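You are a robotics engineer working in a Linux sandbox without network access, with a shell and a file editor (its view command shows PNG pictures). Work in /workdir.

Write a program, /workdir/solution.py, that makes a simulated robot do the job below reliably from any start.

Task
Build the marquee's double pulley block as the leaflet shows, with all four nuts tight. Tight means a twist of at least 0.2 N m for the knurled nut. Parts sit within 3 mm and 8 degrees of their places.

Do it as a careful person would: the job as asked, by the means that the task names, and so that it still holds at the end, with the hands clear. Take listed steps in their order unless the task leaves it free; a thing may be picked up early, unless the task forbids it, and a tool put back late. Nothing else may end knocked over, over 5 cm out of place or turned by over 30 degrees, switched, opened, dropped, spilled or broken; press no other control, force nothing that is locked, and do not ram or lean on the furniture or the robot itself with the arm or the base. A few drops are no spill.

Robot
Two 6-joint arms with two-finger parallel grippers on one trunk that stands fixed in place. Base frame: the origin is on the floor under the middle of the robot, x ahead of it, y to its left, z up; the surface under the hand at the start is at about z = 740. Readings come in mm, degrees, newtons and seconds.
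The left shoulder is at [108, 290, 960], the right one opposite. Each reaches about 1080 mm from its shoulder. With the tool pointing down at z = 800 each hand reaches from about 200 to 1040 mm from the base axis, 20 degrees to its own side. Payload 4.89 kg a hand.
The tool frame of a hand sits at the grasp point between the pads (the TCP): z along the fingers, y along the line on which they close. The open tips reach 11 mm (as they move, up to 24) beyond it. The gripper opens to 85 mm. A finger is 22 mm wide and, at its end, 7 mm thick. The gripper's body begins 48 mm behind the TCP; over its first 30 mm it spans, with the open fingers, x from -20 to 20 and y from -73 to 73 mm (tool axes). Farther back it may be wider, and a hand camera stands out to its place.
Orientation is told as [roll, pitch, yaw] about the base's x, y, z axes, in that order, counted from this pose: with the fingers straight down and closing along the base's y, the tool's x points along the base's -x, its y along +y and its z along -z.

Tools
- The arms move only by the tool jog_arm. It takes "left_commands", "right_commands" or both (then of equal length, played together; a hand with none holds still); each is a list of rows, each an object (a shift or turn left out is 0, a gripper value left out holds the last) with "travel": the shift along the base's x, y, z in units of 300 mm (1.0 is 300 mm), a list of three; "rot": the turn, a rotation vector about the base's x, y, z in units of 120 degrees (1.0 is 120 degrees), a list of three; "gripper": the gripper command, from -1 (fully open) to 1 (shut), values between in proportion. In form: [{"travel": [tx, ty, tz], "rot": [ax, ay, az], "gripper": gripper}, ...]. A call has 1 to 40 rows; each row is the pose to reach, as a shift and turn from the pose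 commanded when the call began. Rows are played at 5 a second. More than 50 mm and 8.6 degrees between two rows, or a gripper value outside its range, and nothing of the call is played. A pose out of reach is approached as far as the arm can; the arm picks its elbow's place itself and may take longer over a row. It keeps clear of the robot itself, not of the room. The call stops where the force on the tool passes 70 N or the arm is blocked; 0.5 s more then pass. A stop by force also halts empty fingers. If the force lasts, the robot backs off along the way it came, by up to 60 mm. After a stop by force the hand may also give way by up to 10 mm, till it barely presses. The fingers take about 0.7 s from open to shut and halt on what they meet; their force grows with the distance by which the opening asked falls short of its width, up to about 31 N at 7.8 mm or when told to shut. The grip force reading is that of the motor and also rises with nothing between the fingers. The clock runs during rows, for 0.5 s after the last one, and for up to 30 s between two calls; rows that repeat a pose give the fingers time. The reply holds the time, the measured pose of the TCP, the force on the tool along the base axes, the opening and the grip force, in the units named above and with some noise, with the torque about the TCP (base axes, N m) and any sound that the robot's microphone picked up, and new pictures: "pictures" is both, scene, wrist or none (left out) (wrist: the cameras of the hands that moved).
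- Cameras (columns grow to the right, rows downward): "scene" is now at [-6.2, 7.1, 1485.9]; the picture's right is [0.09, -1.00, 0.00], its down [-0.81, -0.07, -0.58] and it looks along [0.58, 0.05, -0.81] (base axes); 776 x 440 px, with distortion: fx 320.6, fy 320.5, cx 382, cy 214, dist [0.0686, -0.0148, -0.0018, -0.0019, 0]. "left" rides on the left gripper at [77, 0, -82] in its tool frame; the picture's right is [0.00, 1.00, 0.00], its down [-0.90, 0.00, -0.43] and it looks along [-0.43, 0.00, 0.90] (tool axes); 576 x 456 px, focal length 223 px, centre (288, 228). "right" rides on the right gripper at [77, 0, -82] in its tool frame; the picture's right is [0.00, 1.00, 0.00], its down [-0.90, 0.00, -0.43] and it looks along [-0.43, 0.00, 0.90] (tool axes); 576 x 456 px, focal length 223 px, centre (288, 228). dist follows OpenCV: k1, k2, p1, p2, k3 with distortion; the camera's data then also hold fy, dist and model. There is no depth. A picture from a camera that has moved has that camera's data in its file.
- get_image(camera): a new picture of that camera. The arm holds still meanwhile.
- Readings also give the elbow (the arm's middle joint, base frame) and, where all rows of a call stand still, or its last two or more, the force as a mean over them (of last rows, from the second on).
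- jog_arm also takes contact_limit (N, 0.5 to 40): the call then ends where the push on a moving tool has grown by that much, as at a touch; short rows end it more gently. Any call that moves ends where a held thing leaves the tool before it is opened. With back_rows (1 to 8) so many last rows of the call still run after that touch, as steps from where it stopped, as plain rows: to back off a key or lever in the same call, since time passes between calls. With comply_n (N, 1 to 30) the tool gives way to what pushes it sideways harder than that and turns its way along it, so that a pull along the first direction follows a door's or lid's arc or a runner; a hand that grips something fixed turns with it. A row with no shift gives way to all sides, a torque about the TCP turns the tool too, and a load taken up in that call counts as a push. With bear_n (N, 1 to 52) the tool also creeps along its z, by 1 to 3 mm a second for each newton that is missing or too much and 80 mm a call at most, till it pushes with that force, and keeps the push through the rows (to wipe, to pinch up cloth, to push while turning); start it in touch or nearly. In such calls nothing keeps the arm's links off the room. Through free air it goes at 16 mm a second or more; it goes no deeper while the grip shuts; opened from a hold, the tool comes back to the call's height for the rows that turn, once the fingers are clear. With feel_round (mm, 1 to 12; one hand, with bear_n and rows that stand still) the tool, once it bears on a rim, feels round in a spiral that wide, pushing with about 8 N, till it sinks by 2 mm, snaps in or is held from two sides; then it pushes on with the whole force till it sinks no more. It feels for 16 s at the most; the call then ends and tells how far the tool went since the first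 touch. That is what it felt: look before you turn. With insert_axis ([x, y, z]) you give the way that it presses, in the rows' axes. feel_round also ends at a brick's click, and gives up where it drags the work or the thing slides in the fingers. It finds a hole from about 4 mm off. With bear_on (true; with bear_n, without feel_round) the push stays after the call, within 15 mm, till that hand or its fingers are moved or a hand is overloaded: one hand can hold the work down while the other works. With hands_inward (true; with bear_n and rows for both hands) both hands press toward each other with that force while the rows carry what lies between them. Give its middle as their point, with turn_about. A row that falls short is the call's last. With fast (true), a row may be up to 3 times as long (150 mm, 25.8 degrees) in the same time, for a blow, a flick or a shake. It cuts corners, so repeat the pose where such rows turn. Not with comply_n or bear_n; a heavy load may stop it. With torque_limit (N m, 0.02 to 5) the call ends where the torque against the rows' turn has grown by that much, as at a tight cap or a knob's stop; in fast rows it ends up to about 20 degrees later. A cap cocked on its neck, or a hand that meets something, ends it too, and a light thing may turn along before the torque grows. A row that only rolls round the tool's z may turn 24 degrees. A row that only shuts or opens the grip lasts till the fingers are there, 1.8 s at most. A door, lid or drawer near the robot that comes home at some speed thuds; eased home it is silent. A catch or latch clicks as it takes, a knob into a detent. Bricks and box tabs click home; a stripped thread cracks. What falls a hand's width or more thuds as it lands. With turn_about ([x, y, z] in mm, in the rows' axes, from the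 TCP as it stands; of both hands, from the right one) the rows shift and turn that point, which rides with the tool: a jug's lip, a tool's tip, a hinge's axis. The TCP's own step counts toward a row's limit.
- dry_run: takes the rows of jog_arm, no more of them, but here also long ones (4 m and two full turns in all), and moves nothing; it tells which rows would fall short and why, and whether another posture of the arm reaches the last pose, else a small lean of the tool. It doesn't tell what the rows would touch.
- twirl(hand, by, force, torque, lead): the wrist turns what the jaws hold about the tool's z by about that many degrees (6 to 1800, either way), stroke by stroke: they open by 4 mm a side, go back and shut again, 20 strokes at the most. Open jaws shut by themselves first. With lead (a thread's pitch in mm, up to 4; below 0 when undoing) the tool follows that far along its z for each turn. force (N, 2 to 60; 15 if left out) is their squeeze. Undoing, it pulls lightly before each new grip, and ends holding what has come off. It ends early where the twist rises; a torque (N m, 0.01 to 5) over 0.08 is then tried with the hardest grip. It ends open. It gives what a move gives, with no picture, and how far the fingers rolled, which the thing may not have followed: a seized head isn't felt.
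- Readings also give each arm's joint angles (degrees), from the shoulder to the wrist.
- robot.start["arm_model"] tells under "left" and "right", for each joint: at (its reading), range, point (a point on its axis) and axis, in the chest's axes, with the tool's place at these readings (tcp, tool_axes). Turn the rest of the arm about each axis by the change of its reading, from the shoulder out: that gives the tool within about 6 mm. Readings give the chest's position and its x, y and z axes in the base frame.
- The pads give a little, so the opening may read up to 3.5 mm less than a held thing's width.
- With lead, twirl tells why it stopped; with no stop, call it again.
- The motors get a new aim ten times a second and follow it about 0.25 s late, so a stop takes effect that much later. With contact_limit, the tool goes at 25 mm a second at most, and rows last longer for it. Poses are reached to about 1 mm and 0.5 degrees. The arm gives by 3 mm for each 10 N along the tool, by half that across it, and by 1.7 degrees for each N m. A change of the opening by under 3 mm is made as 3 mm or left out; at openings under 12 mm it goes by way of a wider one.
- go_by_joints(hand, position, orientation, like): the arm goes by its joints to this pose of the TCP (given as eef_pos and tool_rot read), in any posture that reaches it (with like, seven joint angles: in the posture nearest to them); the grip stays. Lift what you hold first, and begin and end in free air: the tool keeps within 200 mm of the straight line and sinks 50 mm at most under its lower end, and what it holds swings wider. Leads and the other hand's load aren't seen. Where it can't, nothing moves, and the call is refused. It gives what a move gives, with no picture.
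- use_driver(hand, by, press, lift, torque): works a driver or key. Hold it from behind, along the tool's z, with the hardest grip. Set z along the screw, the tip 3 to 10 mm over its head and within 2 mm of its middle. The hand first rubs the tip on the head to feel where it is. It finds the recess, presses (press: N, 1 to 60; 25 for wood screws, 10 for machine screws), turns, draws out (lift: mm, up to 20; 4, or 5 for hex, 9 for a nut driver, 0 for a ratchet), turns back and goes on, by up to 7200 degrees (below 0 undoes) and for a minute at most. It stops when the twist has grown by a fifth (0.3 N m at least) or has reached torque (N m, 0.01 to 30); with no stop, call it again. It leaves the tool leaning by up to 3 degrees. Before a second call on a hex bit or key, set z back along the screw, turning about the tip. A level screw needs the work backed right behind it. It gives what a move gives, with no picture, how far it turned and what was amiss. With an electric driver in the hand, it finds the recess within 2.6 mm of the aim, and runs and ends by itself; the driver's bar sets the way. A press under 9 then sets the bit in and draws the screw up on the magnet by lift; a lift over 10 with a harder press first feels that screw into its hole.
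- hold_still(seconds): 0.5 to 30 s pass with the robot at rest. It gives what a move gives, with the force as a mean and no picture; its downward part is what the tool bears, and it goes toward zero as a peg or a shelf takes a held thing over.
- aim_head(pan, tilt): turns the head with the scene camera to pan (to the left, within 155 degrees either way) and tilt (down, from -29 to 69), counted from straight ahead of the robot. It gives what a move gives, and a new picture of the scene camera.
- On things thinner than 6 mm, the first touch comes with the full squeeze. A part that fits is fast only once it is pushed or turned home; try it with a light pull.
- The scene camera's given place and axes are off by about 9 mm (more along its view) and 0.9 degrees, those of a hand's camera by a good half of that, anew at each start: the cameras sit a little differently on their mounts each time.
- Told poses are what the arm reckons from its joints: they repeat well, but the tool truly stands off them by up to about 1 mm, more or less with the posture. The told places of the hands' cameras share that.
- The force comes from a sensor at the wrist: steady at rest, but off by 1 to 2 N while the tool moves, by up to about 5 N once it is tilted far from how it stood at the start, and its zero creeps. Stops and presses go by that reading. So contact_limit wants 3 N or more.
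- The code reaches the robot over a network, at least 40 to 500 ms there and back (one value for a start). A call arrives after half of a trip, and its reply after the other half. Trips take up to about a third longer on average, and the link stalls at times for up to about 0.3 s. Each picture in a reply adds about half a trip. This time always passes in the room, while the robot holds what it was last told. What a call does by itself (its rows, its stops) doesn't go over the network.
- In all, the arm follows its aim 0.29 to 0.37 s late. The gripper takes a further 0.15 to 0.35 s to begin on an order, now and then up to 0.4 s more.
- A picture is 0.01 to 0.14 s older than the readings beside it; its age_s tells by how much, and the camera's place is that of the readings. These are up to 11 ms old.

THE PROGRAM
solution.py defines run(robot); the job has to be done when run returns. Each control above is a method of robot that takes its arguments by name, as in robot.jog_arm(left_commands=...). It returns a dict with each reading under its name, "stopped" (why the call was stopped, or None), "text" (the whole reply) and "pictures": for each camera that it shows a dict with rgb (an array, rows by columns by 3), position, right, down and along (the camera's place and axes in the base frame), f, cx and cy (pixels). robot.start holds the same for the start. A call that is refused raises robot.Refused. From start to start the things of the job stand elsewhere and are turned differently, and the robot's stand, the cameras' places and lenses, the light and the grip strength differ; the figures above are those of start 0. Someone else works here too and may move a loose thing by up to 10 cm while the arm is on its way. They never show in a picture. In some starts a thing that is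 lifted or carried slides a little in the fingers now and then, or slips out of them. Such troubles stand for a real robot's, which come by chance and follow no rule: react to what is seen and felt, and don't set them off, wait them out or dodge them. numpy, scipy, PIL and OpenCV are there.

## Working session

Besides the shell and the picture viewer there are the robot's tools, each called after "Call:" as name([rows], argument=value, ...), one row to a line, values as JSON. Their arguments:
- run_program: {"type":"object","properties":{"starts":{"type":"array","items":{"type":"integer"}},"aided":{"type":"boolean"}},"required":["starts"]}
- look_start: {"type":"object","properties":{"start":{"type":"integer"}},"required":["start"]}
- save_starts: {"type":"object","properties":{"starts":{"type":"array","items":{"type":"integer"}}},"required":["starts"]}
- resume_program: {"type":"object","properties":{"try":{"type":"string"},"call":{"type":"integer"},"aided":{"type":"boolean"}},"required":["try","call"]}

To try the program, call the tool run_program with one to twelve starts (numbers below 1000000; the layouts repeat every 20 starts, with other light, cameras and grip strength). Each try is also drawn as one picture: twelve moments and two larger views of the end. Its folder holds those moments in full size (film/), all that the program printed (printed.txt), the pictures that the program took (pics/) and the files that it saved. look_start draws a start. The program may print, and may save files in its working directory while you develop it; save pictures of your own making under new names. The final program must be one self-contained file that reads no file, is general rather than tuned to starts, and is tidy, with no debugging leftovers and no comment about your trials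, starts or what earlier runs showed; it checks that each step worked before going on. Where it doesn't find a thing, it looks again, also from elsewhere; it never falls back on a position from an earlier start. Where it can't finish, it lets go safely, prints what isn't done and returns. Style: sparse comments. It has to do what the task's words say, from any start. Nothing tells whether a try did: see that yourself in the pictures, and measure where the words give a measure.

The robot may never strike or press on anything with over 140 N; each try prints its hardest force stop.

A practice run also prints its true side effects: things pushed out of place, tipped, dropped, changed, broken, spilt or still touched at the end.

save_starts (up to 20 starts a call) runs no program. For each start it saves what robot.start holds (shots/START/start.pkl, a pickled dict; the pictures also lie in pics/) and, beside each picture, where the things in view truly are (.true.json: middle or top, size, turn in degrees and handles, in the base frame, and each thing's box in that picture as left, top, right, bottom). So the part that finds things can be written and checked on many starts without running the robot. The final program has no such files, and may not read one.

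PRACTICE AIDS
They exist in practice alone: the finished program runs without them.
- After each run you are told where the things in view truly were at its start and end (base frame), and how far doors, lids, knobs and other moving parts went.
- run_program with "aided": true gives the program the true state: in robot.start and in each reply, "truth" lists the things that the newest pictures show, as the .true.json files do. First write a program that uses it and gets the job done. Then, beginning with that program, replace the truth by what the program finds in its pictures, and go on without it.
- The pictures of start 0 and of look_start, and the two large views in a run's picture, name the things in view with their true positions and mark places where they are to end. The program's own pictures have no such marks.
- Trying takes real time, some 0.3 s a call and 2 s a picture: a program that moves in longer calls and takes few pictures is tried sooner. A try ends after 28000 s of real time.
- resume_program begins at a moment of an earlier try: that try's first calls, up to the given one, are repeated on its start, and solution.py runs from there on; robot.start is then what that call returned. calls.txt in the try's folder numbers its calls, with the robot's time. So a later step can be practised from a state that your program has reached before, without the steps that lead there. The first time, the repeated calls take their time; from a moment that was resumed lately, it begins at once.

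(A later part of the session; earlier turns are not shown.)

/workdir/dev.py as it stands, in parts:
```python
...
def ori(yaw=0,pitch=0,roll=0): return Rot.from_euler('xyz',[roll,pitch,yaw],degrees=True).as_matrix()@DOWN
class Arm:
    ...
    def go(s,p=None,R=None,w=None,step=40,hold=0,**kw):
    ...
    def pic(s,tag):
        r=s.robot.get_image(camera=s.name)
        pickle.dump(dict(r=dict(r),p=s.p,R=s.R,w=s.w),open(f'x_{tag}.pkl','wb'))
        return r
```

View /workdir/pics/a.png

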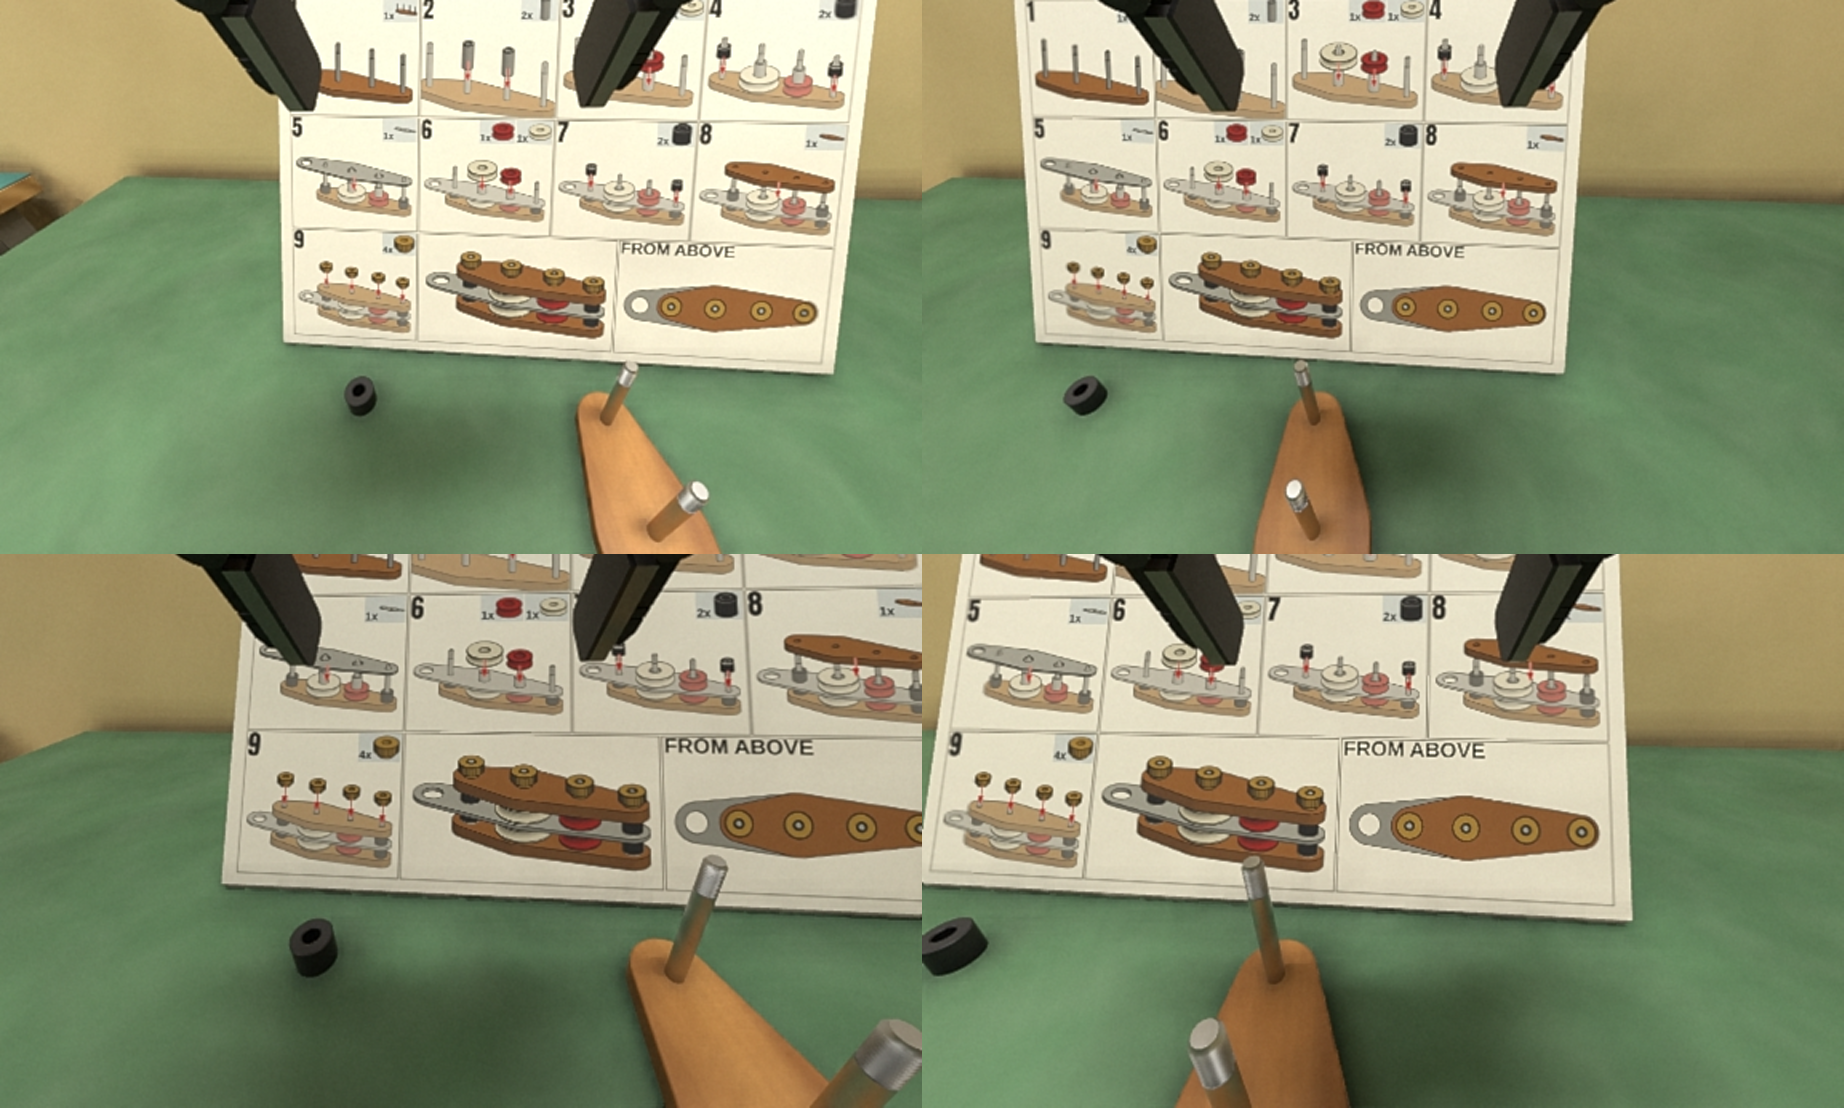

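View /workdir/pics/b.png

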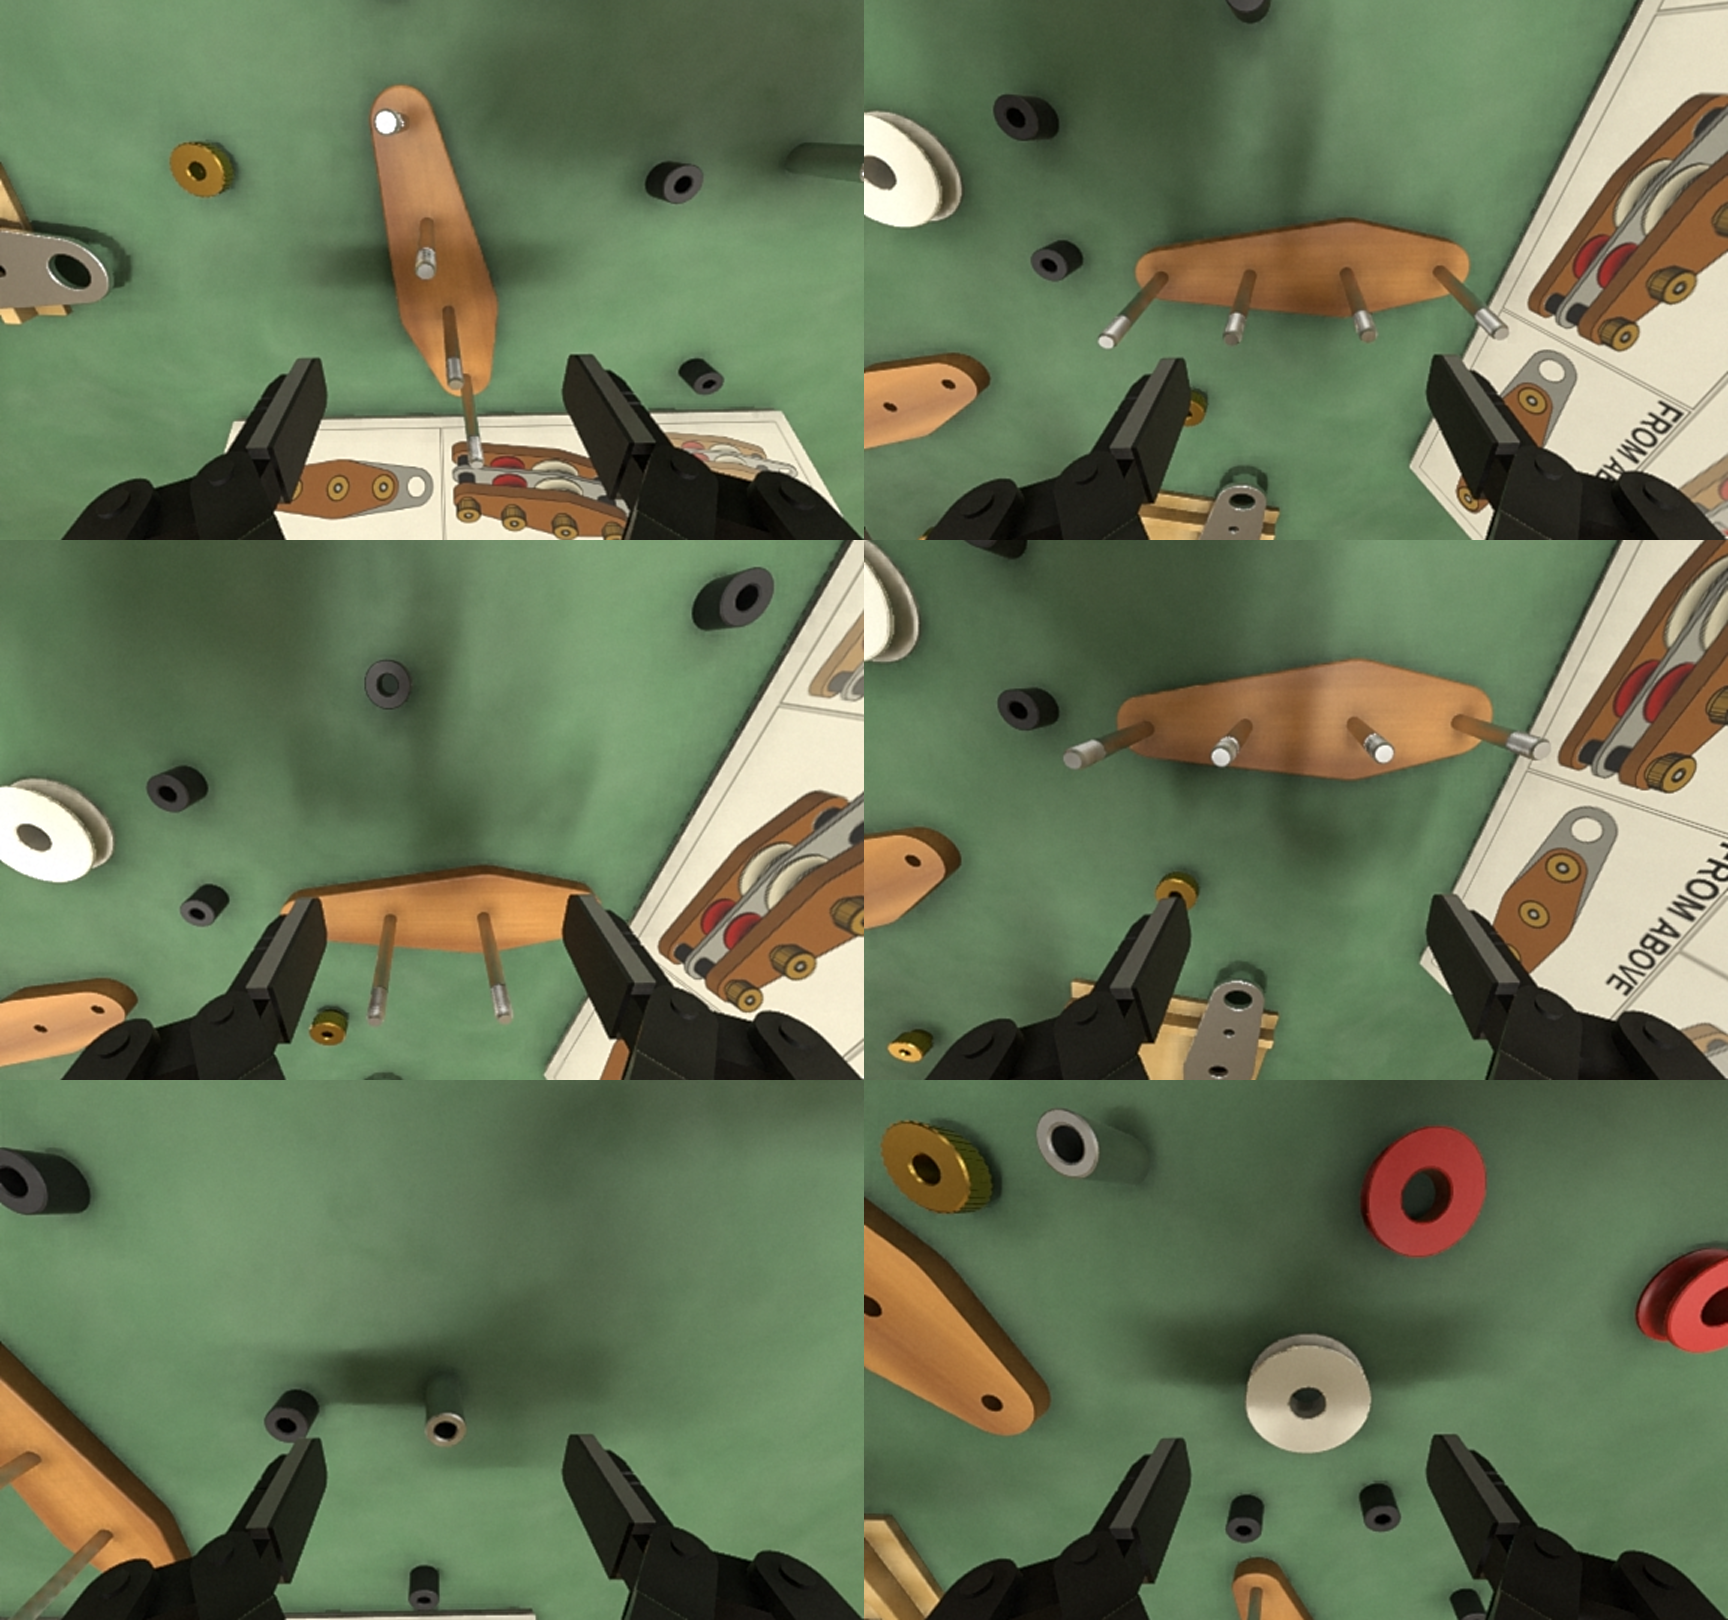

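View /workdir/pics/c.png

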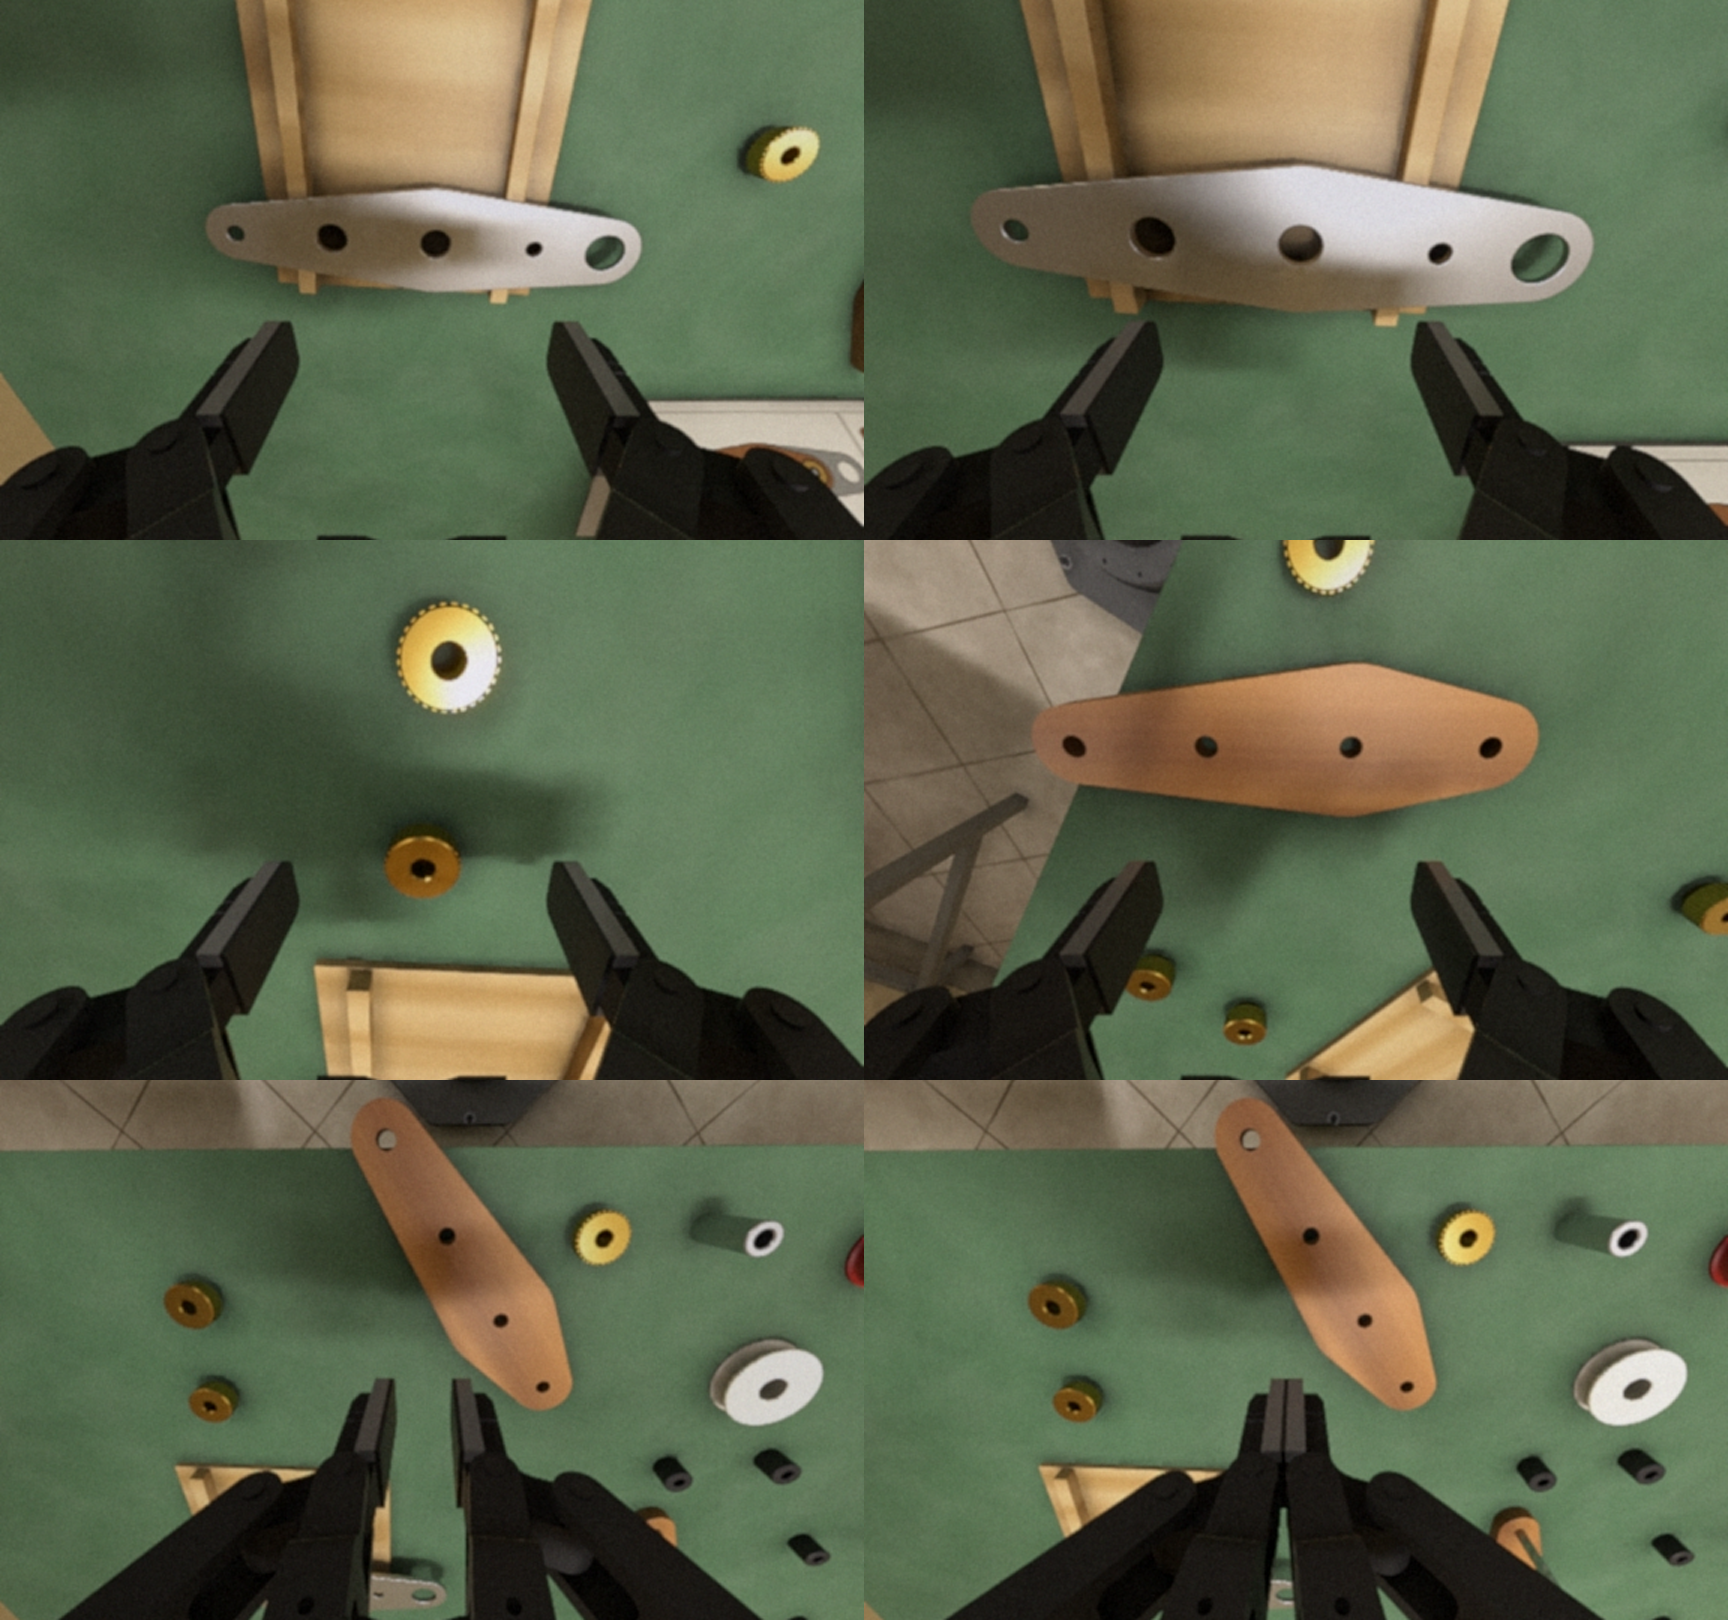

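```bash
cd /workdir; python3 - <<'E'
import pickle,glob,numpy as np
from dev import *
np.set_printoptions(suppress=True,precision=3,linewidth=200)
def show(n,c,p,R):
    A=np.array([c['right'],c['down'],c['along']]).T
    print(n,R.T@(c['position']-p),Rot.from_matrix(R.T@A).as_euler('xyz',degrees=True),c['age_s'],'dist' in c)
for f in sorted(glob.glob('runs/003_start0/x_*.pkl'))[::2]:
    d=pickle.load(open(f,'rb'));(n,c),=d['r']['pictures'].items();show(f[-12:]+n,c,d['p'],d['R'])
for i in range(6):
    d=pickle.load(open(f'shots/{i}/start.pkl','rb'))
    for n in('left','right'):
        a=d[n+'_tool_rot'];show(n,d['pictures'][n],np.array(d[n+'_eef_pos']),ori(a[2],a[1],a[0]))
E
cat > solution.py <<'E'
import sys,os,time
sys.path.insert(0,'/workdir')
from dev import *
def run(robot):
    T={t['name']:t for t in robot.start['truth']}
    L=Arm(robot,'left');R=Arm(robot,'right')
    R.go([400,-520,1020],ori(0),step=48)
    for A,s in((L,1),(R,-1)):
        n=0
        for x,y,yaw in((600,380,0),(600,120,0),(380,120,0),(380,380,0)):
            A.go([x,s*y,930],ori(yaw),step=48,hold=1);A.pic(f'{A.name}_s{n}');n+=1
        b=np.array(T['bolted cheek' if s>0 else 'eye plate']['centre'])
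        z=870 if s>0 else 840
        A.go([b[0],b[1],930],step=48)
        for n,(dx,yaw,pitch,roll) in enumerate(((0,70,0,0),(0,-70,0,0),(0,0,0,0),(0,0,0,20),(0,0,0,-20),(-40,0,-15,0))):
            A.go([b[0]+dx,b[1],z],ori(yaw,pitch,roll),step=48,hold=1);A.pic(f'{A.name}_c{n}')
        A.go([b[0]-40,b[1],930],ori(0))
        A.go([400,s*520,1020],ori(0),step=48)
E
```

```text
/x_base0.pklleft [ 77.316  -0.3   -81.37 ] [-25.484   0.062  89.953] 0.019 False
/x_base2.pklleft [ 76.974  -0.64  -81.301] [-25.401   0.009  89.981] 0.018 False
/x_base4.pklleft [ 76.806  -0.439 -81.532] [-25.471   0.079  90.013] 0.037 False
0/x_eye0.pklright [ 75.941  -0.118 -81.068] [-25.512   0.086  90.015] 0.04 False
/x_leaf0.pklleft [ 77.071  -0.209 -81.456] [-25.507  -0.003  90.062] 0.019 False
/x_leaf2.pklleft [ 77.023   0.055 -81.782] [-25.497   0.003  90.025] 0.03 False
/x_leaf4.pklleft [ 77.093  -0.218 -81.783] [-25.474   0.08   90.033] 0.04 False
t0/x_sh1.pklleft [ 77.2    -0.135 -81.4  ] [-25.512   0.09   89.967] 0.038 False
t0/x_sl1.pklleft [ 77.042  -0.076 -81.366] [-25.509   0.061  90.005] 0.049 False
t0/x_w20.pklright [ 75.917   0.519 -81.664] [-25.483   0.021  89.977] 0.038 False
left [ 77.3    -0.307 -81.4  ] [-25.468   0.076  89.967] 0.036 False
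right [ 75.997   0.68  -81.603] [-25.522   0.063  90.005] 0.05 False
left [ 77.059   0.2   -81.135] [-25.525   0.101  89.942] 0.09 False
right [ 75.901  -0.668 -81.3  ] [-25.517   0.102  90.02 ] 0.113 False
left [ 77.116  -0.1   -81.37 ] [-25.496  -0.001  90.106] 0.038 False
right [ 75.857  -0.333 -81.833] [-25.471  -0.041  90.054] 0.045 False
left [ 76.5   0.  -81.6] [-25.481  -0.02   90.001] 0.033 False
right [ 78.      0.342 -81.5  ] [-25.455  -0.066  89.962] 0.03 False
left [ 77.1   0.5 -81.3] [-25.384  -0.016  89.997] 0.021 False
right [ 75.8  -0.5 -81.4] [-25.389   0.001  90.03 ] 0.049 False
left [ 76.857   0.334 -81.534] [-25.489  -0.105  90.13 ] 0.031 False
right [ 76.758  -1.142 -81.432] [-25.481  -0.071  90.058] 0.04 False
```

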